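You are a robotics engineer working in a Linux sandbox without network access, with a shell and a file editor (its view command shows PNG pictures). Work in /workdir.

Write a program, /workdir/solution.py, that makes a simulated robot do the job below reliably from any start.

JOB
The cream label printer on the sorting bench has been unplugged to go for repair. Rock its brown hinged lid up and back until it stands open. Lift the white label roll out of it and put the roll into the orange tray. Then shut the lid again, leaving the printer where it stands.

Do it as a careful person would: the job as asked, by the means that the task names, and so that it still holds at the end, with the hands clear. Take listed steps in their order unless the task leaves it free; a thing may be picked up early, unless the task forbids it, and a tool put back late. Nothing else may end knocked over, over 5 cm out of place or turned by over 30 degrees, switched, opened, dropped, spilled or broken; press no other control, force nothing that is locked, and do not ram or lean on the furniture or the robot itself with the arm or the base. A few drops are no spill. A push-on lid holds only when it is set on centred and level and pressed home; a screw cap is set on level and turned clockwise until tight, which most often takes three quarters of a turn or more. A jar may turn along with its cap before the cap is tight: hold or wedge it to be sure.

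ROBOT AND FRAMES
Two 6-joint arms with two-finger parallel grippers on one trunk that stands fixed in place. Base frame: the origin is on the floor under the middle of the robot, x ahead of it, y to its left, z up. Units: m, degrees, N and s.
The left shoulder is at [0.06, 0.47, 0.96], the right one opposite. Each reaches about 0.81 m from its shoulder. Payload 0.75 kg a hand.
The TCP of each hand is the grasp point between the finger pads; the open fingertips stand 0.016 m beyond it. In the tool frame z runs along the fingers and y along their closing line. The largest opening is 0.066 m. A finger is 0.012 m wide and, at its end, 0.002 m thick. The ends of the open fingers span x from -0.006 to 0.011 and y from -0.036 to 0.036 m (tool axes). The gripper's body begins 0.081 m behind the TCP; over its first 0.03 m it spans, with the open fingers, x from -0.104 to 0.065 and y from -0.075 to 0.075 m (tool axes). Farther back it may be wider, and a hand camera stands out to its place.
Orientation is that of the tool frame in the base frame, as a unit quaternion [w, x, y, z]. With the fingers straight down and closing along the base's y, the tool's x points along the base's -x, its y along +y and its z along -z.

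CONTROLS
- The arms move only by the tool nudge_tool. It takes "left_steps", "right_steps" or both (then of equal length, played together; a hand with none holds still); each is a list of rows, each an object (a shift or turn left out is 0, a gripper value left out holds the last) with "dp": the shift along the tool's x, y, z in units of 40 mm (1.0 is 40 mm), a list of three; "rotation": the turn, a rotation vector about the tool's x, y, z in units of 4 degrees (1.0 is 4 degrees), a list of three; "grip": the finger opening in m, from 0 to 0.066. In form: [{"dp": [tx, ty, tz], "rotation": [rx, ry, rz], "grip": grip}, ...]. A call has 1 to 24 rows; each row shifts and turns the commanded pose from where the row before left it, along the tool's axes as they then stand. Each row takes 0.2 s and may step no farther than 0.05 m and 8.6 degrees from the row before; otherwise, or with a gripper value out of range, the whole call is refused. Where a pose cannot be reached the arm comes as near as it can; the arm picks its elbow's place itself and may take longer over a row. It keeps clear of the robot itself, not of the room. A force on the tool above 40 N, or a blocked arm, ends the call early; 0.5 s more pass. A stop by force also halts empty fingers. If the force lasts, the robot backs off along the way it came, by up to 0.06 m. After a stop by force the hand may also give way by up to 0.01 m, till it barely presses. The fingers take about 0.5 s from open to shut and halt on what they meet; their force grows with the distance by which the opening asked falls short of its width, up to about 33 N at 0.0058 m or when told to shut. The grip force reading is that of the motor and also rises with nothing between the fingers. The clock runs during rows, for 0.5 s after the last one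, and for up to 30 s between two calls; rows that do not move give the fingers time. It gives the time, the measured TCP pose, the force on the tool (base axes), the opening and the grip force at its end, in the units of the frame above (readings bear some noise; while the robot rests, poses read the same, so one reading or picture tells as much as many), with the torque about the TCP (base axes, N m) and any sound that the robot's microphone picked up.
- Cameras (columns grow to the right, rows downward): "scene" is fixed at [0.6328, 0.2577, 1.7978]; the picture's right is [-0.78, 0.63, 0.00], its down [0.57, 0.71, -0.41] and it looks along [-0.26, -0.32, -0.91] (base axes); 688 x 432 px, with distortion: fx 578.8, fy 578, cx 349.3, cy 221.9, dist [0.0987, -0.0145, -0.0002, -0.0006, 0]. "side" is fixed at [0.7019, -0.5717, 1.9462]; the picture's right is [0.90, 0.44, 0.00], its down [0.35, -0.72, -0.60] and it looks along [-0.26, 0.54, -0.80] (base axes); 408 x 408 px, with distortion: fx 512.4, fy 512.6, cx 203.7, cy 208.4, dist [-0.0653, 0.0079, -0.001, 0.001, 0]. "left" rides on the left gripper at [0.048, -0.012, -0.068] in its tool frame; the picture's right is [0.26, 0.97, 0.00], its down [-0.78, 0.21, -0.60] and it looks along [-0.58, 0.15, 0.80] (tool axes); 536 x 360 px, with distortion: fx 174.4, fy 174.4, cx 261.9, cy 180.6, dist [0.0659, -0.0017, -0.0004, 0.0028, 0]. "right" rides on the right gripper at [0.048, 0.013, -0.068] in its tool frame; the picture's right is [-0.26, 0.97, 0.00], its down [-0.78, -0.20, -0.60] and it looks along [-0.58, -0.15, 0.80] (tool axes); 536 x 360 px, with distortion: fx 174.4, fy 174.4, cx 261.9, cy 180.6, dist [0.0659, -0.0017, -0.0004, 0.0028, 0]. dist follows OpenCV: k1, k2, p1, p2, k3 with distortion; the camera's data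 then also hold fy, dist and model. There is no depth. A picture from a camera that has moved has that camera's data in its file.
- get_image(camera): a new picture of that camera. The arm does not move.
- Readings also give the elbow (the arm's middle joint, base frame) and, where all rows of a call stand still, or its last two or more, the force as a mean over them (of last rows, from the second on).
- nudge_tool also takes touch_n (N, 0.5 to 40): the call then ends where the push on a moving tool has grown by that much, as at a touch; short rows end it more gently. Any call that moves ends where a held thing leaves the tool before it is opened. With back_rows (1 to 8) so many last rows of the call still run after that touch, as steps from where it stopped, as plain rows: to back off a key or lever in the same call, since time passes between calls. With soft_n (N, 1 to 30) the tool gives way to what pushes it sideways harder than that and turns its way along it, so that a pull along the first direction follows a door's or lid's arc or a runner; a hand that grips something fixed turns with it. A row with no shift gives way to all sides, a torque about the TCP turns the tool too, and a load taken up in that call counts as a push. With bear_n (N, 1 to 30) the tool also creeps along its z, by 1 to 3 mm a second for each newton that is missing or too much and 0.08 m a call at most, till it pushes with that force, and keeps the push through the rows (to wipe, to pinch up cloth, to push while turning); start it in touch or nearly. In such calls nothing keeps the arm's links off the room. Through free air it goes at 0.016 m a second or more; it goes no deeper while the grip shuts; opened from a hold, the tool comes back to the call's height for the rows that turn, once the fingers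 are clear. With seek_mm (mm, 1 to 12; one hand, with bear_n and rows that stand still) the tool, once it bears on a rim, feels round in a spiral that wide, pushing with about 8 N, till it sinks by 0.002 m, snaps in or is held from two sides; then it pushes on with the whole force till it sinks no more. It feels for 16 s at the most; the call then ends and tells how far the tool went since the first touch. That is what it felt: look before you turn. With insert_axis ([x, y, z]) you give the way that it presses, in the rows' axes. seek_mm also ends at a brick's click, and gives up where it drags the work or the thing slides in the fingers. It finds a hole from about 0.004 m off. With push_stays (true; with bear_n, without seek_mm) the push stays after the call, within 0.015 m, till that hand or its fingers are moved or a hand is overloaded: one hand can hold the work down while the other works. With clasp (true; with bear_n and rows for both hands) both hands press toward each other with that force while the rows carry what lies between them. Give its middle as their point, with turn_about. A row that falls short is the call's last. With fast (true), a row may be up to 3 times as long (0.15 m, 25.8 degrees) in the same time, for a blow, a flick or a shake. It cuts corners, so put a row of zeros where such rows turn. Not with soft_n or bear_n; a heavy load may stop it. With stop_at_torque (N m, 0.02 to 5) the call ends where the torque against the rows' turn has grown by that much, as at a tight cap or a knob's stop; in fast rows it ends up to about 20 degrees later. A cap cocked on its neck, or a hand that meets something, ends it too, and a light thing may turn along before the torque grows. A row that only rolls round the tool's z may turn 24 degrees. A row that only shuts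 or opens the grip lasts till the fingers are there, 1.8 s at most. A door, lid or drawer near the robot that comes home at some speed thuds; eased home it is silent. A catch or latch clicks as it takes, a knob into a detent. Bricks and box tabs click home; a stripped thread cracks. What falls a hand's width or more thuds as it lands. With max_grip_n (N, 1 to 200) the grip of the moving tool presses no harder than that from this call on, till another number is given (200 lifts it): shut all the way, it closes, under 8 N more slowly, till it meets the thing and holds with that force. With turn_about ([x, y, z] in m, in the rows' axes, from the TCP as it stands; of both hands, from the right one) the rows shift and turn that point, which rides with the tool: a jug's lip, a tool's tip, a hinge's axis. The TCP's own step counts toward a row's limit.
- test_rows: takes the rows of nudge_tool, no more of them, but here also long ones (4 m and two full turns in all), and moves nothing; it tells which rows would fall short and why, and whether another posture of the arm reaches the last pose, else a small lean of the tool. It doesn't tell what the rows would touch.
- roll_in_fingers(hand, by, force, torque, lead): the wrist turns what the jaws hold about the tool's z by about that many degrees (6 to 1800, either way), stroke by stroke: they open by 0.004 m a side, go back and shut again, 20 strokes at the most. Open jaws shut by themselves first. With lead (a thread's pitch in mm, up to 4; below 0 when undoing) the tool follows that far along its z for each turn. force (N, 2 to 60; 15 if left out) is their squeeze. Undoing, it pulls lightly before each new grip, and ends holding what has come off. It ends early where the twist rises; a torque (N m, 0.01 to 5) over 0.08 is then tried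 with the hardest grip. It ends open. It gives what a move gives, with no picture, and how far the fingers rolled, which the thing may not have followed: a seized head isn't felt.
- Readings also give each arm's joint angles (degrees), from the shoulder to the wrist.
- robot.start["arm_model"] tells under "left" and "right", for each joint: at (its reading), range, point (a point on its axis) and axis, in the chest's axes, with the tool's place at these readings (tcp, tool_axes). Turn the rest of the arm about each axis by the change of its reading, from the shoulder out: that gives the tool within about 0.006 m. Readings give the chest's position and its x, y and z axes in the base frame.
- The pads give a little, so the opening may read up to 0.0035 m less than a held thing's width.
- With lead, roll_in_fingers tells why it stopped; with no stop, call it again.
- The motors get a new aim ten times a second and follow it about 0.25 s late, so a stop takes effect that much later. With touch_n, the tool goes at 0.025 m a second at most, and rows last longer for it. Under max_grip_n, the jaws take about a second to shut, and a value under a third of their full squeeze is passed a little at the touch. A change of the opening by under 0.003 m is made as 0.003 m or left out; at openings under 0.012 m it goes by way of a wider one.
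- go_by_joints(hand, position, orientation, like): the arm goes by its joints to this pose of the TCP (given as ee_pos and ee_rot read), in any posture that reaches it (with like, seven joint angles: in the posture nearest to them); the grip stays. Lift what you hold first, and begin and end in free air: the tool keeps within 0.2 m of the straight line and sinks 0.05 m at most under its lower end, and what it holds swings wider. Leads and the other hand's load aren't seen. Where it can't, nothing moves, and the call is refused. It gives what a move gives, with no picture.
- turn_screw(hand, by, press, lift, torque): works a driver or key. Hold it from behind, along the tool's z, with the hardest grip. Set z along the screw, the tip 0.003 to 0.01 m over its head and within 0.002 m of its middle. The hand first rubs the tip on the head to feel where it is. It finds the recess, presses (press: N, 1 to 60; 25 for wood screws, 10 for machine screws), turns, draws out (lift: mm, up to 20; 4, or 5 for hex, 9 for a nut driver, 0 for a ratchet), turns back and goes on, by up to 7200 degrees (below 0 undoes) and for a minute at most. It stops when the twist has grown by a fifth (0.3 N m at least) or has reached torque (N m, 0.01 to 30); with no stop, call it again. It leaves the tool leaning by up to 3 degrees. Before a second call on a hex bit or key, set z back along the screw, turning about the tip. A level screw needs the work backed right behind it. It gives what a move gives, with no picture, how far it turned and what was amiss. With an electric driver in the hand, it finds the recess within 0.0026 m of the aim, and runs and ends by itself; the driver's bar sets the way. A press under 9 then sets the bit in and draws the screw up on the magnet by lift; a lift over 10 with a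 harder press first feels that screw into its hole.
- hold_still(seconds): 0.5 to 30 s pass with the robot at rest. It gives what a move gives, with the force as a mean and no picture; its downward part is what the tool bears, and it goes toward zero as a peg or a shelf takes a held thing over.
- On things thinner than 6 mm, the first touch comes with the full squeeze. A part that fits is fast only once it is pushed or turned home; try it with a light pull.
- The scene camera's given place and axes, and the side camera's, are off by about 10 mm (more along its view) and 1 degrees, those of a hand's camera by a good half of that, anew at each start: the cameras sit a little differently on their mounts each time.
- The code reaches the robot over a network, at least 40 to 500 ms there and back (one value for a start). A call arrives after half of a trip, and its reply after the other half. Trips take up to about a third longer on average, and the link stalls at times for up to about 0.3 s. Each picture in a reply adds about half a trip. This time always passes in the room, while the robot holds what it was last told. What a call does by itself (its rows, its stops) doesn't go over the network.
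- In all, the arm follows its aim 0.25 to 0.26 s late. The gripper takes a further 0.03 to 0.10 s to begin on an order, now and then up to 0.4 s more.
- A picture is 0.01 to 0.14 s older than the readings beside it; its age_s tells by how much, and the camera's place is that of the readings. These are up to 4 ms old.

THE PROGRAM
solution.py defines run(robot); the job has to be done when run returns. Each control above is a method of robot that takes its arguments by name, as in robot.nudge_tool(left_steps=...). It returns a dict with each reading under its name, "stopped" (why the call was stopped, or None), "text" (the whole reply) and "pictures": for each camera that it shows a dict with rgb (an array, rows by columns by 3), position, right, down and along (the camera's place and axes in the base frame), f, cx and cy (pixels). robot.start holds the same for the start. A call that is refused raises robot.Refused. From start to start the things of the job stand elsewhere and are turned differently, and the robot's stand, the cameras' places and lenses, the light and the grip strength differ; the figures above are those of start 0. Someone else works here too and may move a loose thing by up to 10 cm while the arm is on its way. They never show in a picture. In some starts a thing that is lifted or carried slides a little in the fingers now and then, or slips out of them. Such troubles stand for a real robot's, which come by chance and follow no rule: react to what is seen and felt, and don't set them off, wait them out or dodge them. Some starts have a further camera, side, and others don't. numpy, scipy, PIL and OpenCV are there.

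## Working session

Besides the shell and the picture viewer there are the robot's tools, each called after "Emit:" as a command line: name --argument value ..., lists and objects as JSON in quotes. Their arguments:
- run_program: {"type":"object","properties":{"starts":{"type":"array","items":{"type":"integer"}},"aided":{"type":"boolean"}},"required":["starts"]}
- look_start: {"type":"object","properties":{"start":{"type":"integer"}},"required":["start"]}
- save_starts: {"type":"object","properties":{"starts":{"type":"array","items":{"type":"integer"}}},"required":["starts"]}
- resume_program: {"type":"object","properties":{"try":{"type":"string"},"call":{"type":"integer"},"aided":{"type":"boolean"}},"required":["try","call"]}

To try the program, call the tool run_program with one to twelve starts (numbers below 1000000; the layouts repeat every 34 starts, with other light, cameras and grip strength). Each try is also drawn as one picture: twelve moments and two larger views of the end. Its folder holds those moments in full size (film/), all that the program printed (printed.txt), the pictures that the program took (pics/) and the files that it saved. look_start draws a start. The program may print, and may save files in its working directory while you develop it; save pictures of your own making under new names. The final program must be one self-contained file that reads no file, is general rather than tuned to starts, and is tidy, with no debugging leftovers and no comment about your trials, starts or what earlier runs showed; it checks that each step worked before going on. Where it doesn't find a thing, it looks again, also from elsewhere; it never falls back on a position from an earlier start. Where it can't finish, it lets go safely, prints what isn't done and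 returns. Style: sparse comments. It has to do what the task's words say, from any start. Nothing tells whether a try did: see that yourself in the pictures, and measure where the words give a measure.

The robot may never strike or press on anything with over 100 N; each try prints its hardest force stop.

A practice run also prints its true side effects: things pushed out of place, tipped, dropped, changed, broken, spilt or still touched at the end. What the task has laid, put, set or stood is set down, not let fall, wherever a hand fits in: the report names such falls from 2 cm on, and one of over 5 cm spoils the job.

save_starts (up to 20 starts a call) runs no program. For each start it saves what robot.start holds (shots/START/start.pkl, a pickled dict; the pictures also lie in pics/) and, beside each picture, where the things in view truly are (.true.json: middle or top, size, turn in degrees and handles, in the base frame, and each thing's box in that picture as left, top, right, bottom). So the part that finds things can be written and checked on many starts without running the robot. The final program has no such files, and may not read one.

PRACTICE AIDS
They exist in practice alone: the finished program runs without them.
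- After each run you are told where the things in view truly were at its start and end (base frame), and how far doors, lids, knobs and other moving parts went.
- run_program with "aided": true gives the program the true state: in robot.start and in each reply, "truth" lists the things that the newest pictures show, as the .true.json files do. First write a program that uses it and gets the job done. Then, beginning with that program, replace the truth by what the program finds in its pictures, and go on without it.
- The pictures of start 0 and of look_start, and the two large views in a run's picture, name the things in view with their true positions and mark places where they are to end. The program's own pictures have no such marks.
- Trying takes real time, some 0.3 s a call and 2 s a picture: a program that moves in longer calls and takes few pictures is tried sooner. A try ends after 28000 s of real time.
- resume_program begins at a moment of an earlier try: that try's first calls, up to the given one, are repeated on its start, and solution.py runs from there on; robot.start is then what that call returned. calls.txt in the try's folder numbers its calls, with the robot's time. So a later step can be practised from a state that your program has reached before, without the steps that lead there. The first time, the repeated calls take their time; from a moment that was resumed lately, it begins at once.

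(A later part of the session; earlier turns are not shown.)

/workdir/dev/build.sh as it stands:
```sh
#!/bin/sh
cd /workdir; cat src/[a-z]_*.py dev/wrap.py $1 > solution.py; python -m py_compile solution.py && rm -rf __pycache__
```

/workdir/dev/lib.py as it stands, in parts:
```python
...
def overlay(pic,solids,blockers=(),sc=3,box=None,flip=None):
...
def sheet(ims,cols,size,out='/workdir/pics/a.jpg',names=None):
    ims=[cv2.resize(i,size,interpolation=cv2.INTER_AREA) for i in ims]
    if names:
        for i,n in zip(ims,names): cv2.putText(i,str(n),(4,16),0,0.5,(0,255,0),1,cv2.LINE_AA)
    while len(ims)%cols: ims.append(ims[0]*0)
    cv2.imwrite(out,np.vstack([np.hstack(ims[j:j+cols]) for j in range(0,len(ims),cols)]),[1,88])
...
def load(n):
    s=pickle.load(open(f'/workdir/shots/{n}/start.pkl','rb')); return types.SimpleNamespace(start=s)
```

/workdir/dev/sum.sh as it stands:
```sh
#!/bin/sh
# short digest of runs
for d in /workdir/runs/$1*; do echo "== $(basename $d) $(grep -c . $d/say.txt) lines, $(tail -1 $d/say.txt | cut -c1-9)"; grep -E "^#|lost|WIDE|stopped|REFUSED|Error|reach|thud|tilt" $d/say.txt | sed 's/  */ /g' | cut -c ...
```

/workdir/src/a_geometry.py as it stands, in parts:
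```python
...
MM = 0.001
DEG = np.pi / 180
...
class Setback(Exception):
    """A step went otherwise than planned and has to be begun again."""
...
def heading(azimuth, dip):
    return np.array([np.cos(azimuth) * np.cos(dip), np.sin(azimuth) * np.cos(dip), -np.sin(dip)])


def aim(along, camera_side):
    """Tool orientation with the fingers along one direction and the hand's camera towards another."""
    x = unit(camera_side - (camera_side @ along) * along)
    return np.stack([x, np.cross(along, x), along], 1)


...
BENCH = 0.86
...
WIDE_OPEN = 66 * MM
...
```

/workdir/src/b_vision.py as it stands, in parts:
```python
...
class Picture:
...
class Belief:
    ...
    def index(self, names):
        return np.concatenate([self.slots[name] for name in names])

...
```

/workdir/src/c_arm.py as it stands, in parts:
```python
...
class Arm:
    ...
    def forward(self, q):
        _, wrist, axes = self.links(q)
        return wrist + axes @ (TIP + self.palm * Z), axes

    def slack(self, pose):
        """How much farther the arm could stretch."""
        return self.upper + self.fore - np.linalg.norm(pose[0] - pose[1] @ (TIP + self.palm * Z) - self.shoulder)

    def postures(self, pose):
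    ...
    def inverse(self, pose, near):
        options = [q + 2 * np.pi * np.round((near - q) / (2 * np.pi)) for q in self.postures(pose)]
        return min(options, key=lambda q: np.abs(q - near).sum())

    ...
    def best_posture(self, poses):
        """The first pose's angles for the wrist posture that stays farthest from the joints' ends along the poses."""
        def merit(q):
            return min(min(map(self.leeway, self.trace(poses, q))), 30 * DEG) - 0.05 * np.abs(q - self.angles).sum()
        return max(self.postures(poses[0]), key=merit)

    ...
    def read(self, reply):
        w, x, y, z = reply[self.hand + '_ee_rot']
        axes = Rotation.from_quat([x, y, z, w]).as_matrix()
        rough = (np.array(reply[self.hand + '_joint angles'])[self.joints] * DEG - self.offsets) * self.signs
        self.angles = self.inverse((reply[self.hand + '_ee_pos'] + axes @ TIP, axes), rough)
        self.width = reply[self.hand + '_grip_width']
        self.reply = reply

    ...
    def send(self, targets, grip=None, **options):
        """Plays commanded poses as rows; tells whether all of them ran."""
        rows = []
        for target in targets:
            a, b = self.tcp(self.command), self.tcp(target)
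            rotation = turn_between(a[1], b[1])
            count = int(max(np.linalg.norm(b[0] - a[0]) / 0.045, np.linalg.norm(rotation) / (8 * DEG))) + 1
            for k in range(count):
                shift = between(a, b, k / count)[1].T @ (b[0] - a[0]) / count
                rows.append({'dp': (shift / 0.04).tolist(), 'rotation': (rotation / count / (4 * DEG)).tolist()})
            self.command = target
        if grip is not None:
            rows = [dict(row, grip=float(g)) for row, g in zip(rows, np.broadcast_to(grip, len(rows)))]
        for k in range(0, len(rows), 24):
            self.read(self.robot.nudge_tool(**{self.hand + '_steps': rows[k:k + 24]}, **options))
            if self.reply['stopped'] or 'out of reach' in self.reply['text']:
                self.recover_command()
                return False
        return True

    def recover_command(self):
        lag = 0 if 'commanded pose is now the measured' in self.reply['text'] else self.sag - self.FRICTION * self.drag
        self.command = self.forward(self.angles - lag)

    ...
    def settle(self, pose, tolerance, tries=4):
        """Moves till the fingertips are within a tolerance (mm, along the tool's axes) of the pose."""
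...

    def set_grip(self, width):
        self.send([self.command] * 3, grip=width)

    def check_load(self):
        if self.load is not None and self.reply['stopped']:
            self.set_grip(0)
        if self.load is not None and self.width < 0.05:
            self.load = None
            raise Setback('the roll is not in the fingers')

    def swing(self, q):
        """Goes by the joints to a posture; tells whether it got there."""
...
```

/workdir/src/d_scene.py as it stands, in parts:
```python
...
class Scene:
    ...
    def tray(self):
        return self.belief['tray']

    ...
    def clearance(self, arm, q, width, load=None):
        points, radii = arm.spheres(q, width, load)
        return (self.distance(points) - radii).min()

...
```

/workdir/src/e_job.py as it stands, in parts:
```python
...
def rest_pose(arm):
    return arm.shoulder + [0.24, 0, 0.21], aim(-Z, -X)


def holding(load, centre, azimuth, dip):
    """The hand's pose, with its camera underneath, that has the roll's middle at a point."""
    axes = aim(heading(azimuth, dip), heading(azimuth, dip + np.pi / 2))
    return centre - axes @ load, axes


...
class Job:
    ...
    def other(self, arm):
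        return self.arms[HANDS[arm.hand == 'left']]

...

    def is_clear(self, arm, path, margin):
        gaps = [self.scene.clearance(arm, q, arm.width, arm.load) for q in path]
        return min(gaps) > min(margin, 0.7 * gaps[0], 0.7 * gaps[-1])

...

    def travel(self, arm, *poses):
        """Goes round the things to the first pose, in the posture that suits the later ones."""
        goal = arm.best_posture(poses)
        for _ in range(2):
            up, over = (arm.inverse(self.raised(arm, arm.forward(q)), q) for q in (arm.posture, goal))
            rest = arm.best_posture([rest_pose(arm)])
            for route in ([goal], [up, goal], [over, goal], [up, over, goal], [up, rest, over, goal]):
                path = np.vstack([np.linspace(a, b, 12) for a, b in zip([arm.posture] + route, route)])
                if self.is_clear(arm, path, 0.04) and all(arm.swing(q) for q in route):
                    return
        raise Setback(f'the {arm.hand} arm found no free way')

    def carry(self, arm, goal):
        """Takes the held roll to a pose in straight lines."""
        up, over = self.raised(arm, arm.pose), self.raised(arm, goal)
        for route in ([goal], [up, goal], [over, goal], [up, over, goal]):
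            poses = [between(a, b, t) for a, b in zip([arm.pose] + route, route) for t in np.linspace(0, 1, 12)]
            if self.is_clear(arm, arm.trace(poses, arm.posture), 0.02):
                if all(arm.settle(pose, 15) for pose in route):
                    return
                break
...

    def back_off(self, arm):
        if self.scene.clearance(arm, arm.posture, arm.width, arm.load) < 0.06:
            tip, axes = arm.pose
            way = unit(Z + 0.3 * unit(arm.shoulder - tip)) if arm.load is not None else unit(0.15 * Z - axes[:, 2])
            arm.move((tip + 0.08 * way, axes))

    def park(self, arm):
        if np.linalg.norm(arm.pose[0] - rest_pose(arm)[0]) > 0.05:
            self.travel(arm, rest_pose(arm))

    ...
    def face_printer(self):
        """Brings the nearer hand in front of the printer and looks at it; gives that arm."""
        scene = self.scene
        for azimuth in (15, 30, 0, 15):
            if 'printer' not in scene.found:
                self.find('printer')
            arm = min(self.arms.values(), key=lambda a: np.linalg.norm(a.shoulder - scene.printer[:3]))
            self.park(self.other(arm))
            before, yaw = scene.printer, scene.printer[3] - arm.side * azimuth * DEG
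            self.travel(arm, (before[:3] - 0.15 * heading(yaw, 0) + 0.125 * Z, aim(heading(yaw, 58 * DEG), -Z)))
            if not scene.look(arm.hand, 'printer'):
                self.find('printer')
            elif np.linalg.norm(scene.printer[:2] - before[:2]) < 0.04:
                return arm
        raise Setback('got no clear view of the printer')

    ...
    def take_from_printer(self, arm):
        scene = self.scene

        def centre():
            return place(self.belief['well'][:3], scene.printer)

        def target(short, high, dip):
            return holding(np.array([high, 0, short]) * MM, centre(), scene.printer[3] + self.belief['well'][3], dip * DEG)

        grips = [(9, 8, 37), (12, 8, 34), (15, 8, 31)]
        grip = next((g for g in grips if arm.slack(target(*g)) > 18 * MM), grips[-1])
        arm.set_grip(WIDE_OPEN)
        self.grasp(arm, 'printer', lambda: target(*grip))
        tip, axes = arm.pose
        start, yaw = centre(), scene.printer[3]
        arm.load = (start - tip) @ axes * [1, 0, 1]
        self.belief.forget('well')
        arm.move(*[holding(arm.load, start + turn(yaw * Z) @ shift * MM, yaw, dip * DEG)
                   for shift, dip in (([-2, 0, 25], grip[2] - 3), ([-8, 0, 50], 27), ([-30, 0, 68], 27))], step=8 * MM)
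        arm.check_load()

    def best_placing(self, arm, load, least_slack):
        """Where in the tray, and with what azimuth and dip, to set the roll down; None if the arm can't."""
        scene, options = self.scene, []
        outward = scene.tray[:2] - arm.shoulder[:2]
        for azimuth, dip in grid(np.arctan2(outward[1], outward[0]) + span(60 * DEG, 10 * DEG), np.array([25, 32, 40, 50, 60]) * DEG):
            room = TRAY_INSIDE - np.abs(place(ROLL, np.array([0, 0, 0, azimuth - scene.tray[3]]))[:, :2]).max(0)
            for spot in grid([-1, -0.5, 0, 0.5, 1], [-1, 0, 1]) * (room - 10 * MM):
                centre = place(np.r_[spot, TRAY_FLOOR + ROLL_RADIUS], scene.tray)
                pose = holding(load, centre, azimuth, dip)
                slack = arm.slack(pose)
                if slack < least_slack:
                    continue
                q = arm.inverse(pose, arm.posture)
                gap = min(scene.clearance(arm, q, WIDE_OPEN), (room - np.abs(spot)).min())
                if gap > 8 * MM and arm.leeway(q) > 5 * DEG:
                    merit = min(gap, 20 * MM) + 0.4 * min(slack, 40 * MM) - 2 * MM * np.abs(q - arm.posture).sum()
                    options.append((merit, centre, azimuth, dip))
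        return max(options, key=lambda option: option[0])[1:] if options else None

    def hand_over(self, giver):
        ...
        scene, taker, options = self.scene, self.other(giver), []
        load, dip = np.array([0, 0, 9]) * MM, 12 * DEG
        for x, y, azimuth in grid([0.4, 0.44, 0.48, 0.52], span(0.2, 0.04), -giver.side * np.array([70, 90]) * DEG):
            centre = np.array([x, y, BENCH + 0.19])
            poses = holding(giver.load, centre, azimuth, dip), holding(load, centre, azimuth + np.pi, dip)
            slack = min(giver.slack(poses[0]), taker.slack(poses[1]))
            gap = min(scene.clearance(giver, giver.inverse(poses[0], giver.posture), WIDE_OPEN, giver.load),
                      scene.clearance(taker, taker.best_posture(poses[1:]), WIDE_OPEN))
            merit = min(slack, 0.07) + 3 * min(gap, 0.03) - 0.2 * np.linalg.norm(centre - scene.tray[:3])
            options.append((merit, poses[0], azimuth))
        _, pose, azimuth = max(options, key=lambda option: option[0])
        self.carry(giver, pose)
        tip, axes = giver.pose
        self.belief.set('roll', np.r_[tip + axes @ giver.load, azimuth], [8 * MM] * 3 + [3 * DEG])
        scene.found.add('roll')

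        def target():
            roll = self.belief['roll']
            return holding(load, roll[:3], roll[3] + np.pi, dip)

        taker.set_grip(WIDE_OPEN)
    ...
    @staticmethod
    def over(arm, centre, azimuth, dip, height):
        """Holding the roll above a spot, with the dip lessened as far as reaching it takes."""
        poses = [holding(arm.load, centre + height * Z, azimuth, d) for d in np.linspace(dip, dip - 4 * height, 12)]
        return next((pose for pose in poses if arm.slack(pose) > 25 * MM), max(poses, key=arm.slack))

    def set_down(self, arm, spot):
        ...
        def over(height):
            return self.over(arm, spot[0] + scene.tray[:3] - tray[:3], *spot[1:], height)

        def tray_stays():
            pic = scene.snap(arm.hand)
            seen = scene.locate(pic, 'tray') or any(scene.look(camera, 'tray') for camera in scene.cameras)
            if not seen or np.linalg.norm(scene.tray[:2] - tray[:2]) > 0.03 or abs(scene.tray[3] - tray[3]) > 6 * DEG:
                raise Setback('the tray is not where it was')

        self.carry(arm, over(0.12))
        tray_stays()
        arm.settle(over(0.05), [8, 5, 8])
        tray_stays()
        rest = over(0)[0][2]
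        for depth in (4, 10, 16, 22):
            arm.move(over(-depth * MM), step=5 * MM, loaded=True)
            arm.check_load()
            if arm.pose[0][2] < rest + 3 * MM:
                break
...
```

Emit:
run_program --starts '[2,5,7]' --aided true

```text
start 2: the program ran to its end; ended at 45 s after 27 calls; force stops 0; side effects: none; picture: runs/010_start2/film.png
truly, at the start (base frame, m): printer lid middle [0.612, -0.03, 0.981], turned to -0.0 degrees (shut 0.0, open 95.0); lost property tray middle [0.58, 0.155, 0.875], turned -93.0 degrees; print button middle [0.534, -0.075, 0.954], slid to -0.0 (shut 0.0, open 0.004); printer switch middle [0.533, 0.015, 0.954], turned to -0.0 degrees (shut 0.0, open 18.0); label dial middle [0.512, 0.003, 0.901], turned to 0.0 degrees (shut 0.0, open 180.0); label printer middle [0.558, -0.03, 0.905], turned -90.0 degrees
truly, at the end (base frame, m): printer lid middle [0.699, -0.03, 1.007], turned to 95.0 degrees (shut 0.0, open 95.0); label roll middle [0.62, -0.03, 0.95], turned -90.0 degrees; lost property tray middle [0.58, 0.155, 0.875], turned -93.0 degrees; print button middle [0.534, -0.075, 0.954], slid to -0.0 (shut 0.0, open 0.004); printer switch middle [0.534, 0.015, 0.954], turned to -0.0 degrees (shut 0.0, open 18.0); label dial middle [0.512, 0.003, 0.901], turned to 0.0 degrees (shut 0.0, open 180.0); label printer middle [0.558, -0.03, 0.905], turned -90.0 degrees; peg jaw middle [0.714, -0.206, 0.869], turned to -0.0 degrees (shut 0.0, open 14.0); clothes peg middle [0.71, -0.214, 0.869], turned -180.0 degrees; peg jaw middle [0.714, -0.226, 0.869], turned to -0.0 degrees (shut 0.0, open 14.0); clothes peg middle [0.71, -0.234, 0.869], turned -180.0 degrees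; label printer cord middle [0.753, -0.007, 0.867]; peg jaw middle [0.714, -0.246, 0.869], turned to -0.0 degrees (shut 0.0, open 14.0); clothes peg middle [0.71, -0.254, 0.869], turned -180.0 degrees; peg tub middle [0.73, -0.24, 0.885], turned -90.0 degrees; peg jaw middle [0.714, -0.266, 0.869], turned to -0.0 degrees (shut 0.0, open 14.0)
truly, parts that move: printer lid turns from 0 (shut) to 95 (open) degrees: -0 at the start, -0 to 95 on the way, 95 at the end; print button slides from 0 (shut) to 4 (open) mm: -0 at the start, -0 to -0 on the way, -0 at the end; printer switch turns from 0 (shut) to 18 (open) degrees: -0 at the start, -0 to -0 on the way, -0 at the end; label dial turns from 0 (shut) to 180 (open) degrees: 0 at the start, 0 to 0 on the way, 0 at the end; peg jaw turns from 0 (shut) to 14 (open) degrees: -0 at the start, -0 to -0 on the way, -0 at the end; peg jaw turns from 0 (shut) to 14 (open) degrees: -0 at the start, -0 to -0 on the way, -0 at the end; peg jaw turns from 0 (shut) to 14 (open) degrees: -0 at the start, -0 to -0 on the way, -0 at the end; peg jaw turns from 0 (shut) to 14 (open) degrees: -0 at the start, -0 to -0 on the way, -0 at the end
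Not done: put the roll into the tray; shut the lid (the roll is not in the printer)

start 5: the program ran to its end; ended at 40 s after 26 calls; force stops 0; side effects: none; picture: runs/010_start5/film.png
truly, at the start (base frame, m): printer lid middle [0.562, 0.02, 0.981], turned to -0.0 degrees (shut 0.0, open 95.0); lost property tray middle [0.458, 0.31, 0.875], turned 35.0 degrees; printer switch middle [0.483, 0.065, 0.954], turned to -0.0 degrees (shut 0.0, open 18.0); print button middle [0.484, -0.025, 0.954], slid to -0.0 (shut 0.0, open 0.004); label printer middle [0.508, 0.02, 0.905], turned -90.0 degrees
truly, at the end (base frame, m): printer lid middle [0.649, 0.02, 1.007], turned to 94.9 degrees (shut 0.0, open 95.0); label roll middle [0.569, 0.02, 0.95], turned -90.0 degrees; lost property tray middle [0.458, 0.31, 0.875], turned 35.0 degrees; printer switch middle [0.483, 0.065, 0.954], turned to -0.0 degrees (shut 0.0, open 18.0); print button middle [0.484, -0.025, 0.954], slid to -0.0 (shut 0.0, open 0.004); label dial middle [0.462, 0.053, 0.901], turned to 0.0 degrees (shut 0.0, open 180.0); label printer middle [0.508, 0.02, 0.905], turned -90.0 degrees; label printer cord middle [0.703, 0.043, 0.867]; label printer plug middle [0.726, 0.12, 0.881], turned 87.0 degrees; peg jaw middle [0.664, -0.156, 0.869], turned to -0.0 degrees (shut 0.0, open 14.0); clothes peg middle [0.66, -0.164, 0.869], turned -180.0 degrees; tester button middle [0.688, 0.277, 0.887], slid to -0.0 (shut 0.0, open 0.004); peg jaw middle [0.664, -0.176, 0.869], turned to -0.0 degrees (shut 0.0, open 14.0); clothes peg middle [0.66, -0.184, 0.869], turned -180.0 degrees; battery tester middle [0.71, 0.25, 0.88], turned -90.0 degrees; peg jaw middle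 [0.664, -0.196, 0.869], turned to -0.0 degrees (shut 0.0, open 14.0)
truly, parts that move: printer lid turns from 0 (shut) to 95 (open) degrees: -0 at the start, -0 to 95 on the way, 94.9 at the end; printer switch turns from 0 (shut) to 18 (open) degrees: -0 at the start, -0 to -0 on the way, -0 at the end; print button slides from 0 (shut) to 4 (open) mm: -0 at the start, -0 to -0 on the way, -0 at the end; peg jaw turns from 0 (shut) to 14 (open) degrees: -0 at the start, -0 to -0 on the way, -0 at the end; peg jaw turns from 0 (shut) to 14 (open) degrees: -0 at the start, -0 to -0 on the way, -0 at the end; tester button slides from 0 (shut) to 4 (open) mm: -0 at the start, -0 to -0 on the way, -0 at the end; peg jaw turns from 0 (shut) to 14 (open) degrees: -0 at the start, -0 to -0 on the way, -0 at the end; label dial turns from 0 (shut) to 180 (open) degrees: 0 at the start, 0 to 0 on the way, 0 at the end
Not done: put the roll into the tray; shut the lid (the roll is not in the printer)

start 7: the program ran to its end; ended at 94 s after 85 calls; force stops 0; side effects: label roll is still touched; picture: runs/010_start7/film.png
truly, at the start (base frame, m): printer lid middle [0.562, -0.03, 0.981], turned to -0.0 degrees (shut 0.0, open 95.0); lost property tray middle [0.538, 0.174, 0.875], turned 66.0 degrees; printer switch middle [0.483, 0.015, 0.954], turned to -0.0 degrees (shut 0.0, open 18.0); print button middle [0.484, -0.075, 0.954], slid to -0.0 (shut 0.0, open 0.004); label dial middle [0.462, 0.003, 0.901], turned to 0.0 degrees (shut 0.0, open 180.0); label printer middle [0.508, -0.03, 0.905], turned -90.0 degrees
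truly, at the end (base frame, m): printer lid middle [0.648, -0.03, 1.007], turned to 93.5 degrees (shut 0.0, open 95.0); label roll middle [0.434, 0.122, 1.049], turned -33.0 degrees; lost property tray middle [0.538, 0.174, 0.875], turned 66.0 degrees; printer switch middle [0.483, 0.015, 0.954], turned to -0.0 degrees (shut 0.0, open 18.0); label dial middle [0.462, 0.003, 0.901], turned to 0.0 degrees (shut 0.0, open 180.0); print button middle [0.484, -0.075, 0.954], slid to -0.0 (shut 0.0, open 0.004); label printer middle [0.508, -0.03, 0.905], turned -90.0 degrees; tester button middle [0.688, 0.227, 0.887], slid to -0.0 (shut 0.0, open 0.004); label printer plug middle [0.726, 0.07, 0.881], turned 87.0 degrees; battery tester middle [0.71, 0.2, 0.88], turned -90.0 degrees; label printer cord middle [0.703, -0.007, 0.867]; battery tester spring contact middle [0.738, 0.225, 0.896], slid to -0.0 (shut 0.0, open 0.004); peg jaw middle [0.664, -0.206, 0.869], turned to -0.0 degrees (shut 0.0, open 14.0); clothes peg middle [0.66, -0.214, 0.869], turned -180.0 degrees
truly, parts that move: printer lid turns from 0 (shut) to 95 (open) degrees: -0 at the start, -0 to 94.4 on the way, 93.5 at the end; printer switch turns from 0 (shut) to 18 (open) degrees: -0 at the start, -0 to -0 on the way, -0 at the end; print button slides from 0 (shut) to 4 (open) mm: -0 at the start, -0 to -0 on the way, -0 at the end; label dial turns from 0 (shut) to 180 (open) degrees: 0 at the start, 0 to 0 on the way, 0 at the end; peg jaw turns from 0 (shut) to 14 (open) degrees: -0 at the start, -0 to -0 on the way, -0 at the end; peg jaw turns from 0 (shut) to 14 (open) degrees: -0 at the start, -0 to -0 on the way, -0 at the end; peg jaw turns from 0 (shut) to 14 (open) degrees: -0 at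 the start, -0 to -0 on the way, -0 at the end; peg jaw turns from 0 (shut) to 14 (open) degrees: -0 at the start, -0 to -0 on the way, -0 at the end
Not done: put the roll into the tray; shut the lid (the right arm could not carry the roll there)
```

```bash
cd /workdir && dev/sum.sh 010 220
```

```text
== 010_start2 30 lines, cpu 8.313
== 010_start5 29 lines, cpu 7.964
== 010_start7 97 lines, cpu 14.97
 loca 3 side tray WIDE [542.3 159.2 859.9 65.6] t51/66 s0 
40 nudge r 7 t63.6 [ 447.5 74.5 1059.8] F [-11.5 -8.7 5.1] w59.2 g33 right hand out of reach, approached as far as the arm can: row 1 (row 1: the arm can't take that pose from thi 
41 nudge r 8 t64.4 [ 447.5 74.6 1060. ] F [-11. -7.9 4.5] w59.2 g33 right hand out of reach, approached as far as the arm can: row 1 (row 1: the arm can't take that pose from thi 
42 nudge r 8 t65.2 [ 447.6 74.7 1060.2] F [-9.4 -8.3 5.1] w59.2 g33 right hand out of reach, approached as far as the arm can: row 1 (row 1: the arm can't take that pose from thi 
# setback the right arm could not carry the roll there
46 nudge r 6 t68.8 [ 432.3 93.2 1063. ] F [-7.2 -6.5 2.5] w59.2 g33 right hand out of reach, approached as far as the arm can: row 1 (row 1: the arm can't take that pose from thi 
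47 nudge r 5 t69.8 [ 430.1 94.7 1063.3] F [-8.8 -8.9 0.3] w59.2 g33 right hand out of reach, approached as far as the arm can: row 2 (row 2: joint 4, 6 at its end (1 is at the sh 
49 nudge r 5 t72.3 [ 424.5 101.4 1065.1] F [-6.8 -7.7 2.2] w59.2 g33 right hand out of reach, approached as far as the arm can: row 1 (row 1: the arm can't take that pose from thi 
# setback the right arm could not carry the roll there
52 nudge r 4 t73.6 [ 424.1 101.3 1064.6] F [-15.3 -13.9 -1.7] w59.2 g33 right hand out of reach, approached as far as the arm can: row 1 (row 1: joint 4, 6 at its end (1 is at the sh 
53 nudge r 4 t74.4 [ 423.6 101.7 1064.8] F [-11.9 -11.7 -0.9] w59.2 g33 right hand out of reach, approached as far as the arm can: row 1 (row 1: joint 4, 6 at its end (1 is at the sh 
54 nudge r 4 t75.2 [ 423.1 102.4 1064.7] F [-11.2 -11.8 -0.5] w59.2 g33 right hand out of reach, approached as far as the arm can: row 1 (row 1: joint 4, 6 at its end (1 is at the sh 
55 nudge r 4 t76.0 [ 422.6 102.8 1064.9] F [-11.2 -10.8 -1.6] w59.2 g33 right hand out of reach, approached as far as the arm can: row 1 (row 1: joint 4, 6 at its end (1 is at the sh 
# setback the right arm could not carry the roll there
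```

```bash
cd /workdir && tail -4 runs/010_start2/say.txt | sed 's/  */ /g'| cut -c1-200; tail -3 runs/010_start5/say.txt | sed 's/  */ /g' | cut -c1-200; python - <<'EOF'
exec(open('/workdir/dev/lib.py').read())
ims=[]
for d in('010_start2','010_start5'):
    LOG,PICS=pickle.load(open(f'/workdir/runs/{d}/log.pkl','rb')); f=LOG[-1]; pic=Picture(*PICS[f['n']]); ims.append(overlay(pic,f['solids'],f['blockers'],4))
sheet(ims,2,(500,500))
J=Job(load(0)); print(J.arms['right'].limits/DEG, J.arms['left'].limits/DEG)
EOF
```

```text
 loca 13 right printer [593.4 -28. 950.4 0. ] lid 94.4 b92/100 l102/105 t47/48 s0 [ 12.4 -29.7 130. ] T:95.0 [595. -30. 951.] tray [580. 155.] roll [620. -30. 950.]
24 go_by r 0 t43.0 [ 448.2 -68.5 1092.4] F [ 0.9 -0.7 -9.3] w0.0 g26 
 loca 14 right printer [593.4 -28.1 950.2 0. ] lid 94.4 [22.6 -0.7 -1.1 0.1] b96/99 r9/9 s0 [-143. -40.4 126.5] T:95.0 [595. -30. 951.] tray [580. 155.] roll [620. -30. 950.]
cpu 8.313810823
23 go_by l 0 t38.8 [ 401.3 65.9 1091.8] F [ 0.7 0.4 -7.4] w0.0 g25 
 loca 14 left printer [552.9 17.1 950.2 0.1] lid 95.1 [22.3 1. -1.1 -0.2] b70/94 l5/5 r10/10 s1 [-145.8 40.5 126.8] T:94.9 [545. 20. 951.] tray [458. 310.] roll [569. 20. 950.]
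cpu 7.964605538
[[-175.   -92.8   -9.2 -175.  -105.  -175. ]
 [ 175.    81.2  166.8  175.   126.   175. ]] [[-175.   -92.8   -9.2 -175.  -105.  -175. ]
 [ 175.    81.2  166.8  175.   126.   175. ]]
```

View /workdir/pics/a.jpg

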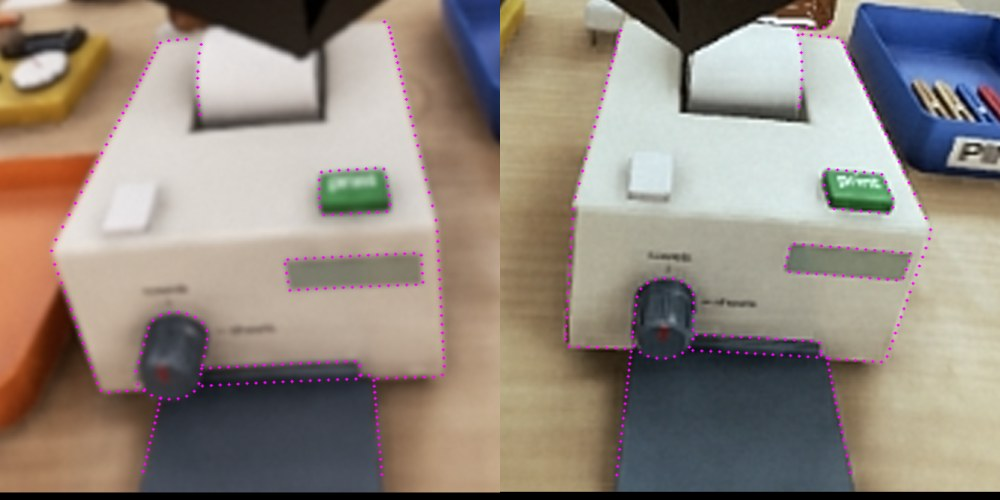

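```bash
cd /workdir && python - <<'EOF'
s=open('src/e_job.py').read()
a=s.index("    def is_clear"); b=s.index("    def back_off")
s=s[:a]+'''    def travel(self, arm, *poses):
        """Goes round the things to the first pose, in the posture that suits the later ones."""
        def raised(q):
            tip, axes = arm.forward(q)
            return arm.inverse((np.r_[tip[:2] + 0.15 * (arm.shoulder - tip)[:2], max(tip[2], BENCH + 0.3)], axes), q)

        def is_clear(route):
            path = np.vstack([np.linspace(a, b, 12) for a, b in zip([arm.posture] + route, route)])
            gaps = [self.scene.clearance(arm, q, arm.width, arm.load) for q in path]
            return min(gaps) > min(0.04, 0.7 * gaps[0], 0.7 * gaps[-1])

        goal, rest = arm.best_posture(poses), arm.best_posture([rest_pose(arm)])
        for _ in range(3):
            up, over = raised(arm.posture), raised(goal)
            for route in filter(is_clear, ([goal], [up, goal], [over, goal], [up, over, goal], [up, rest, over, goal])):
                if all(arm.swing(q) for q in route):
                    return
        raise Setback(f'the {arm.hand} arm found no free way')

'''+s[b:]
s=s.replace('''            self.park(self.other(arm))
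            before''','''            self.park(self.other(arm))
            arm.set_grip(WIDE_OPEN)
            before''')
s=s.replace("+ 0.125 * Z, aim(heading(yaw, 58 * DEG), -Z)))","+ 0.115 * Z, aim(heading(yaw, 50 * DEG), -Z)))")
s=s.replace("([-30, 0, 68], 27))]","([-35, 0, 80], 25))]")
s=s.replace('''        self.carry(giver, pose)
''','''        self.travel(giver, pose)
        giver.settle(pose, 12)
''')
s=s.replace("        self.carry(arm, over(0.12))\n","        self.travel(arm, over(0.12), over(0.06), over(0))\n")
a=s.index("                q = arm.inverse(pose, arm.posture)\n                gap"); b=s.index("        return max(options, key=lambda option: option[0])[1:] if options")
s=s[:a]+'''                q = arm.postures(pose)[0]
                gap = min(scene.clearance(arm, q, WIDE_OPEN), (room - np.abs(spot)).min())
                if gap > 8 * MM and q[4] < 115 * DEG:
                    bend = min(arm.postures(self.over(arm, load, centre, azimuth, dip, h))[0][4] for h in (0, 0.06, 0.12))
                    merit = min(gap, 20 * MM) + 0.4 * min(slack, 40 * MM) + 0.04 * min(bend, 25 * DEG) - 0.002 * q[4]
                    options += [(merit, centre, azimuth, dip)] * int(bend > 10 * DEG)
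'''+s[b:]
s=s.replace("def over(arm, centre, azimuth, dip, height):","def over(arm, load, centre, azimuth, dip, height):")
s=s.replace('''        poses = [holding(arm.load, centre + height * Z, azimuth, d) for d in np.linspace(dip, dip - 4 * height, 12)]
        return next((pose for pose in poses if arm.slack(pose) > 25 * MM), max(poses, key=arm.slack))''','''        for less in np.linspace(0, 3 * height, 7):
            pose = holding(load, centre + height * Z, azimuth, dip - less)
            if arm.slack(pose) > 25 * MM:
                break
        return pose''')
s=s.replace("return self.over(arm, spot[0] +","return self.over(arm, arm.load, spot[0] +")
s=s.replace("merit = min(slack, 0.07) + 3 * min(gap, 0.03) - 0.2 * np.linalg.norm(centre - scene.tray[:3])","bend = min(giver.postures(poses[0])[0][4], taker.postures(poses[1])[0][4], 30 * DEG)\n            merit = min(slack, 0.07) + 3 * min(gap, 0.03) + 0.1 * bend - 0.2 * np.linalg.norm(centre - scene.tray[:3])")
open('src/e_job.py','w').write(s)
s=open('src/c_arm.py').read()
s=s.replace('''            self.recover_command()
        return not self.reply['stopped']''','''            self.recover_command()
        arrived = not self.reply['stopped']
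        self.check_load()
        return arrived''')
s=s.replace('''    def set_grip(self, width):
        self.send([self.command] * 3, grip=width)
''','''    def set_grip(self, width):
        if abs(width - self.width) > 0.5 * MM:
            self.send([self.command] * 3, grip=width)
''')
open('src/c_arm.py','w').write(s)
EOF
dev/build.sh
```

```text
(no output)
```

Emit:
run_program --starts '[2,5,7,12,16,21]' --aided true

```text
start 2: the program ran to its end; ended at 215 s after 173 calls; force stops 0; side effects: label roll is still touched; picture: runs/011_start2/film.png
truly, at the start (base frame, m): printer lid middle [0.612, -0.03, 0.981], turned to -0.0 degrees (shut 0.0, open 95.0); lost property tray middle [0.58, 0.155, 0.875], turned -93.0 degrees; print button middle [0.534, -0.075, 0.954], slid to -0.0 (shut 0.0, open 0.004); printer switch middle [0.533, 0.015, 0.954], turned to -0.0 degrees (shut 0.0, open 18.0); label dial middle [0.512, 0.003, 0.901], turned to 0.0 degrees (shut 0.0, open 180.0); label printer middle [0.558, -0.03, 0.905], turned -90.0 degrees
truly, at the end (base frame, m): printer lid middle [0.7, -0.03, 1.007], turned to 95.0 degrees (shut 0.0, open 95.0); label roll middle [0.295, 0.466, 1.167], turned 88.0 degrees; lost property tray middle [0.58, 0.155, 0.875], turned -93.0 degrees
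truly, parts that move: printer lid turns from 0 (shut) to 95 (open) degrees: -0 at the start, -0 to 95 on the way, 95 at the end; print button slides from 0 (shut) to 4 (open) mm: -0 at the start, -0 to -0 on the way, -0 at the end; printer switch turns from 0 (shut) to 18 (open) degrees: -0 at the start, -0 to -0 on the way, -0 at the end; label dial turns from 0 (shut) to 180 (open) degrees: 0 at the start, 0 to 0 on the way, 0 at the end; peg jaw turns from 0 (shut) to 14 (open) degrees: -0 at the start, -0 to -0 on the way, -0 at the end; peg jaw turns from 0 (shut) to 14 (open) degrees: -0 at the start, -0 to -0 on the way, -0 at the end; peg jaw turns from 0 (shut) to 14 (open) degrees: -0 at the start, -0 to -0 on the way, -0 at the end; peg jaw turns from 0 (shut) to 14 (open) degrees: -0 at the start, -0 to -0 on the way, -0 at the end
Not done: put the roll into the tray; shut the lid (the left arm found no free way)

start 5: the program ran to its end; ended at 130 s after 100 calls; force stops 0; side effects: none; picture: runs/011_start5/film.png
truly, at the start (base frame, m): printer lid middle [0.562, 0.02, 0.981], turned to -0.0 degrees (shut 0.0, open 95.0); lost property tray middle [0.458, 0.31, 0.875], turned 35.0 degrees; printer switch middle [0.483, 0.065, 0.954], turned to -0.0 degrees (shut 0.0, open 18.0); print button middle [0.484, -0.025, 0.954], slid to -0.0 (shut 0.0, open 0.004); label printer middle [0.508, 0.02, 0.905], turned -90.0 degrees
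truly, at the end (base frame, m): printer lid middle [0.562, 0.02, 0.981], turned to -0.0 degrees (shut 0.0, open 95.0); label roll middle [0.473, 0.322, 0.893], turned -130.0 degrees; lost property tray middle [0.458, 0.31, 0.875], turned 35.0 degrees
truly, parts that move: printer lid turns from 0 (shut) to 95 (open) degrees: -0 at the start, -0 to 94.9 on the way, -0 at the end; printer switch turns from 0 (shut) to 18 (open) degrees: -0 at the start, -0 to -0 on the way, -0 at the end; print button slides from 0 (shut) to 4 (open) mm: -0 at the start, -0 to -0 on the way, -0 at the end; peg jaw turns from 0 (shut) to 14 (open) degrees: -0 at the start, -0 to -0 on the way, -0 at the end; peg jaw turns from 0 (shut) to 14 (open) degrees: -0 at the start, -0 to -0 on the way, -0 at the end; tester button slides from 0 (shut) to 4 (open) mm: -0 at the start, -0 to -0 on the way, -0 at the end; peg jaw turns from 0 (shut) to 14 (open) degrees: -0 at the start, -0 to -0 on the way, -0 at the end; label dial turns from 0 (shut) to 180 (open) degrees: 0 at the start, 0 to 0 on the way, 0 at the end

start 7: the program ran to its end; ended at 132 s after 243 calls; force stops 0; side effects: label roll is still touched; picture: runs/011_start7/film.png
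truly, at the start (base frame, m): printer lid middle [0.562, -0.03, 0.981], turned to -0.0 degrees (shut 0.0, open 95.0); lost property tray middle [0.538, 0.174, 0.875], turned 66.0 degrees; printer switch middle [0.483, 0.015, 0.954], turned to -0.0 degrees (shut 0.0, open 18.0); print button middle [0.484, -0.075, 0.954], slid to -0.0 (shut 0.0, open 0.004); label dial middle [0.462, 0.003, 0.901], turned to 0.0 degrees (shut 0.0, open 180.0); label printer middle [0.508, -0.03, 0.905], turned -90.0 degrees
truly, at the end (base frame, m): printer lid middle [0.649, -0.03, 1.007], turned to 94.2 degrees (shut 0.0, open 95.0); label roll middle [0.134, -0.46, 1.473], turned -62.0 degrees; lost property tray middle [0.538, 0.174, 0.875], turned 66.0 degrees
truly, parts that move: printer lid turns from 0 (shut) to 95 (open) degrees: -0 at the start, -0 to 95 on the way, 94.2 at the end; printer switch turns from 0 (shut) to 18 (open) degrees: -0 at the start, -0 to -0 on the way, -0 at the end; print button slides from 0 (shut) to 4 (open) mm: -0 at the start, -0 to -0 on the way, -0 at the end; label dial turns from 0 (shut) to 180 (open) degrees: 0 at the start, 0 to 0 on the way, 0 at the end; peg jaw turns from 0 (shut) to 14 (open) degrees: -0 at the start, -0 to -0 on the way, -0 at the end; peg jaw turns from 0 (shut) to 14 (open) degrees: -0 at the start, -0 to -0 on the way, -0 at the end; peg jaw turns from 0 (shut) to 14 (open) degrees: -0 at the start, -0 to -0 on the way, -0 at the end; peg jaw turns from 0 (shut) to 14 (open) degrees: -0 at the start, -0 to -0 on the way, -0 at the end
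Not done: put the roll into the tray; shut the lid (the right arm found no free way)

start 12: the program ran to its end; ended at 120 s after 80 calls; force stops 0; side effects: none; picture: runs/011_start12/film.png
truly, at the start (base frame, m): printer lid middle [0.562, -0.08, 0.981], turned to -0.0 degrees (shut 0.0, open 95.0); lost property tray middle [0.458, 0.247, 0.875], turned -131.0 degrees; print button middle [0.484, -0.125, 0.954], slid to -0.0 (shut 0.0, open 0.004); printer switch middle [0.483, -0.035, 0.954], turned to -0.0 degrees (shut 0.0, open 18.0); label dial middle [0.462, -0.047, 0.901], turned to 0.0 degrees (shut 0.0, open 180.0); label printer middle [0.508, -0.08, 0.905], turned -90.0 degrees
truly, at the end (base frame, m): printer lid middle [0.562, -0.08, 0.981], turned to -0.0 degrees (shut 0.0, open 95.0); label roll middle [0.453, 0.207, 0.894], turned -42.0 degrees; lost property tray middle [0.453, 0.238, 0.875], turned -133.0 degrees
truly, parts that move: printer lid turns from 0 (shut) to 95 (open) degrees: -0 at the start, -0 to 94.9 on the way, -0 at the end; print button slides from 0 (shut) to 4 (open) mm: -0 at the start, -0 to -0 on the way, -0 at the end; printer switch turns from 0 (shut) to 18 (open) degrees: -0 at the start, -0 to -0 on the way, -0 at the end; label dial turns from 0 (shut) to 180 (open) degrees: 0 at the start, 0 to 0 on the way, 0 at the end; peg jaw turns from 0 (shut) to 14 (open) degrees: -0 at the start, -0 to -0 on the way, -0 at the end; peg jaw turns from 0 (shut) to 14 (open) degrees: -0 at the start, -0 to -0 on the way, -0 at the end; peg jaw turns from 0 (shut) to 14 (open) degrees: -0 at the start, -0 to -0 on the way, -0 at the end; peg jaw turns from 0 (shut) to 14 (open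) degrees: -0 at the start, -0 to -0 on the way, -0 at the end

start 16: the program ran to its end; ended at 127 s after 80 calls; force stops 0; side effects: none; picture: runs/011_start16/film.png
truly, at the start (base frame, m): printer lid middle [0.562, -0.18, 0.981], turned to -0.0 degrees (shut 0.0, open 95.0); lost property tray middle [0.535, 0.086, 0.875], turned -143.0 degrees; print button middle [0.484, -0.225, 0.954], slid to -0.0 (shut 0.0, open 0.004); printer switch middle [0.483, -0.135, 0.954], turned to -0.0 degrees (shut 0.0, open 18.0); label dial middle [0.462, -0.147, 0.901], turned to 0.0 degrees (shut 0.0, open 180.0); label printer middle [0.508, -0.18, 0.905], turned -90.0 degrees
truly, at the end (base frame, m): printer lid middle [0.563, -0.18, 0.981], turned to -0.0 degrees (shut 0.0, open 95.0); label roll middle [0.521, 0.079, 0.893], turned -41.0 degrees; lost property tray middle [0.537, 0.088, 0.875], turned -143.0 degrees; print button middle [0.485, -0.225, 0.954], slid to -0.0 (shut 0.0, open 0.004)
truly, parts that move: printer lid turns from 0 (shut) to 95 (open) degrees: -0 at the start, -0 to 94.4 on the way, -0 at the end; print button slides from 0 (shut) to 4 (open) mm: -0 at the start, -0 to -0 on the way, -0 at the end; printer switch turns from 0 (shut) to 18 (open) degrees: -0 at the start, -0 to -0 on the way, -0 at the end; label dial turns from 0 (shut) to 180 (open) degrees: 0 at the start, 0 to 0 on the way, 0 at the end; peg jaw turns from 0 (shut) to 14 (open) degrees: -0 at the start, -0 to -0 on the way, -0 at the end; peg jaw turns from 0 (shut) to 14 (open) degrees: -0 at the start, -0 to -0 on the way, -0 at the end; peg jaw turns from 0 (shut) to 14 (open) degrees: -0 at the start, -0 to -0 on the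 way, -0 at the end; peg jaw turns from 0 (shut) to 14 (open) degrees: -0 at the start, -0 to -0 on the way, -0 at the end

start 21: the program ran to its end; ended at 114 s after 76 calls; force stops 0; side effects: none; picture: runs/011_start21/film.png
truly, at the start (base frame, m): printer lid middle [0.612, -0.13, 0.981], turned to -0.0 degrees (shut 0.0, open 95.0); lost property tray middle [0.478, 0.08, 0.875], turned 50.0 degrees; print button middle [0.534, -0.175, 0.954], slid to -0.0 (shut 0.0, open 0.004); printer switch middle [0.533, -0.085, 0.954], turned to -0.0 degrees (shut 0.0, open 18.0); label dial middle [0.512, -0.097, 0.901], turned to 0.0 degrees (shut 0.0, open 180.0); label printer middle [0.558, -0.13, 0.905], turned -90.0 degrees
truly, at the end (base frame, m): printer lid middle [0.612, -0.13, 0.981], turned to -0.0 degrees (shut 0.0, open 95.0); label roll middle [0.495, 0.097, 0.894], turned -38.0 degrees; lost property tray middle [0.48, 0.082, 0.875], turned 50.0 degrees; print button middle [0.534, -0.175, 0.954], slid to -0.0 (shut 0.0, open 0.004)
truly, parts that move: printer lid turns from 0 (shut) to 95 (open) degrees: -0 at the start, -0 to 95 on the way, -0 at the end; print button slides from 0 (shut) to 4 (open) mm: -0 at the start, -0 to -0 on the way, -0 at the end; printer switch turns from 0 (shut) to 18 (open) degrees: -0 at the start, -0 to -0 on the way, -0 at the end; label dial turns from 0 (shut) to 180 (open) degrees: 0 at the start, 0 to 0 on the way, 0 at the end; peg jaw turns from 0 (shut) to 14 (open) degrees: -0 at the start, -0 to -0 on the way, -0 at the end; peg jaw turns from 0 (shut) to 14 (open) degrees: -0 at the start, -0 to -0 on the way, -0 at the end; peg jaw turns from 0 (shut) to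 14 (open) degrees: -0 at the start, -0 to -0 on the way, -0 at the end; peg jaw turns from 0 (shut) to 14 (open) degrees: -0 at the start, -0 to -0 on the way, -0 at the end
```

```bash
cd /workdir && dev/sum.sh 011 200 10
```

```text
== 011_start12 86 lines, cpu 18.57
 lost 21 right tray [459.5 245.8 859.9 49.2] s0 [-45.5 -18.4 158.3] T:94.9 [545. -80. 951.] tray [458. 247.] roll [ 448. 202. 1007.]
50 nudge r 3 t74.0 [440. 193. 917.1] F [ -8.1 -21.1 -0.3] w66.0 g0 right hand out of reach, approached as far as the arm can: row 1 (row 1: the arm is stretched; short by 0.0 m 
== 011_start16 86 lines, cpu 19.37
== 011_start2 186 lines, cpu 20.95
 lost 20 side tray [578.5 156.6 859.9 -92.5] t26/28 s0 T:95.0 [596. -30. 951.] tray [580. 155.] roll [ 586. -28. 1020.]
REFUSED go_by_joints it found no way there; nothing moved
REFUSED go_by_joints it found no way there; nothing moved
REFUSED go_by_joints it found no way there; nothing moved
REFUSED go_by_joints it found no way there; nothing moved
REFUSED go_by_joints it found no way there; nothing moved
REFUSED go_by_joints it found no way there; nothing moved
REFUSED go_by_joints it found no way there; nothing moved
REFUSED go_by_joints it found no way there; nothing moved
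REFUSED go_by_joints it found no way there; nothing moved
== 011_start21 82 lines, cpu 17.72
== 011_start5 107 lines, cpu 20.96
REFUSED go_by_joints it found no way there; nothing moved
REFUSED go_by_joints it found no way there; nothing moved
REFUSED go_by_joints it found no way there; nothing moved
REFUSED go_by_joints it found no way there; nothing moved
REFUSED go_by_joints it found no way there; nothing moved
REFUSED go_by_joints it found no way there; nothing moved
REFUSED go_by_joints it found no way there; nothing moved
REFUSED go_by_joints it found no way there; nothing moved
REFUSED go_by_joints it found no way there; nothing moved
REFUSED go_by_joints it found no way there; nothing moved
== 011_start7 255 lines, cpu 18.04
 loca 3 side tray WIDE [542.3 159.2 859.9 65.6] t51/66 s0 
REFUSED go_by_joints it found no way there; nothing moved
REFUSED go_by_joints it found no way there; nothing moved
REFUSED go_by_joints it found no way there; nothing moved
REFUSED go_by_joints it found no way there; nothing moved
REFUSED go_by_joints it found no way there; nothing moved
REFUSED go_by_joints it found no way there; nothing moved
REFUSED go_by_joints it found no way there; nothing moved
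REFUSED go_by_joints it found no way there; nothing moved
REFUSED go_by_joints it found no way there; nothing moved
```

```bash
cd /workdir && for s in 2 7 5; do echo == $s; grep -n "" runs/011_start$s/say.txt | sed 's/  */ /g' | awk '/REFUSED/{n++; next} {if(n) print "  refused x" n; n=0; print}' | cut -c1-150 | awk -v s=$s 'NR>=(s==2?44:s==7?42:40) && NR<=(s==2?72:s==7?56:52)'; done
```

```text
== 2
  refused x2
46:40 go_by r 0 t68.2 [ 486.8 -88.1 1176.3] F [ 8.3 15.3 7.3] w59.3 g33 
  refused x1
48:41 go_by r 0 t69.5 [ 486.8 -88.1 1176. ] F [ 5.8 10.9 5.1] w59.3 g33 
49:42 go_by r 0 t71.8 [ 303.8 -475.4 1194. ] F [11.6 0.7 9.4] w59.3 g33 
  refused x2
52:43 go_by r 0 t73.5 [ 263.2 -476.2 1201.5] F [9.1 0. 8.8] w59.3 g34 
  refused x2
55:44 go_by r 0 t75.0 [ 266.8 -476.7 1198.2] F [-1.9 -1. 0.5] w59.3 g33 
  refused x1
57:45 go_by r 0 t76.2 [ 267.1 -476.4 1197.5] F [ 0.3 -0.5 -2.1] w59.3 g33 
58:46 go_by r 0 t77.3 [ 305.9 -475.3 1190.6] F [ -9.8 1.6 -12. ] w59.3 g33 
  refused x2
61:47 go_by r 0 t79.0 [ 265.2 -476.3 1198.6] F [ 9.4 -0.6 9.5] w59.3 g33 
  refused x2
64:48 go_by r 0 t80.5 [ 267.3 -476.6 1195.4] F [0. 2.2 6.3] w59.3 g33 
  refused x1
66:49 go_by r 0 t81.7 [ 268.1 -476.7 1194.5] F [-3.5 1.4 -3.3] w59.3 g33 
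67:50 go_by r 0 t82.8 [ 306.1 -475.5 1190.5] F [-10. 1. -13.1] w59.3 g33 
  refused x1
69:# setback the right arm found no free way
70: loca 21 scene tray [578.5 156.6 859.9 -92.5] t93/122 s0 T:95.0 [596. -30. 951.] tray [580. 155.] roll [ 296. -474. 1162.]
71: loca 22 side tray [578.5 156.6 859.8 -92.5] t49/52 s0 T:95.0 [596. -30. 951.] tray [580. 155.] roll [ 296. -474. 1163.]
72:53 go_by r 0 t87.1 [ 480.8 13.7 1058. ] F [-16.4 -13.5 -2.5] w59.3 g33 
73:54 go_by l 0 t89.7 [ 480.4 219.8 1088.1] F [0.6 1.4 5.4] w66.0 g0 
74:55 nudge l 4 t91.2 [ 480.1 181.3 1079.2] F [-15. 4.7 -1.1] w66.0 g0 
75: lost 23 left roll [ 480.1 39.7 1047.1 90. ] r47/153 s3 [125.6 -1. 24.5] T:95.0 [596. -30. 951.] tray [580. 155.] roll [ 486. 36. 1050.]
76:57 nudge l 3 t93.2 [ 480.1 147.1 1073.3] F [-15.5 5.3 -1.5] w66.0 g0 
77: lost 24 left roll [ 480.1 39.7 1047.1 90. ] r62/189 s4 [91.4 -1. 18.4] T:95.0 [596. -30. 951.] tray [580. 155.] roll [ 486. 36. 1050.]
== 7
42:39 go_by r 0 t58.0 [ 441.6 -91.2 1179.1] F [10.3 18.1 4.4] w59.2 g33 
  refused x2
45:40 go_by r 0 t58.9 [ 441.3 -91.3 1177.9] F [ 5.1 12.7 6. ] w59.2 g33 
  refused x1
47:41 go_by r 0 t59.8 [ 441.4 -91.4 1178.1] F [3.3 8.4 3.5] w59.2 g33 
  refused x2
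50:42 go_by r 0 t61.1 [ 381.4 -149.1 1184.1] F [ 7. 13.9 3.3] w59.2 g34 
  refused x2
53:43 go_by r 0 t62.1 [ 381.6 -149.9 1183.7] F [0.4 0.1 2.1] w59.2 g32 
  refused x1
55:44 go_by r 0 t63.0 [ 381.6 -149.9 1183.5] F [0.6 0.6 1.6] w59.2 g33 
  refused x2
58:45 go_by r 0 t64.2 [ 330.7 -200.6 1191.1] F [ 6.7 12.7 4.1] w59.2 g33 
  refused x2
61:46 go_by r 0 t65.2 [ 330.9 -200.2 1187.8] F [-2.5 -4.4 -1.5] w59.2 g33 
== 5
40: loca 19 scene tray [467.9 308.1 859.9 35.2] t64/79 s0 T:94.9 [545. 20. 951.] tray [458. 310.] roll [ 536. 19. 1022.]
41: loca 20 side tray [467.8 308.1 859.8 35.1] t91/99 s0 T:94.9 [545. 20. 951.] tray [458. 310.] roll [ 535. 19. 1022.]
42:38 go_by l 0 t58.6 [ 452.6 89.6 1180. ] F [ 11.2 -18.6 4.7] w59.2 g33 
  refused x2
45:39 go_by l 0 t59.7 [ 452.3 89.8 1179.5] F [ 4.7 -10.2 6.4] w59.2 g33 
  refused x1
47:40 go_by l 0 t60.7 [ 452.3 89.9 1179.1] F [ 3.8 -9.7 5.6] w59.2 g33 
48:41 go_by l 0 t63.0 [ 289.9 477.7 1192.3] F [11.8 -1.2 9.5] w59.2 g33 
  refused x2
51:42 go_by l 0 t64.3 [ 248.2 478.4 1199.2] F [ 9.3 -0.8 8.6] w59.2 g33 
  refused x2
54:43 go_by l 0 t65.5 [ 250.4 478.8 1196.3] F [-2.9 -0.6 -0.2] w59.2 g33 
  refused x1
```

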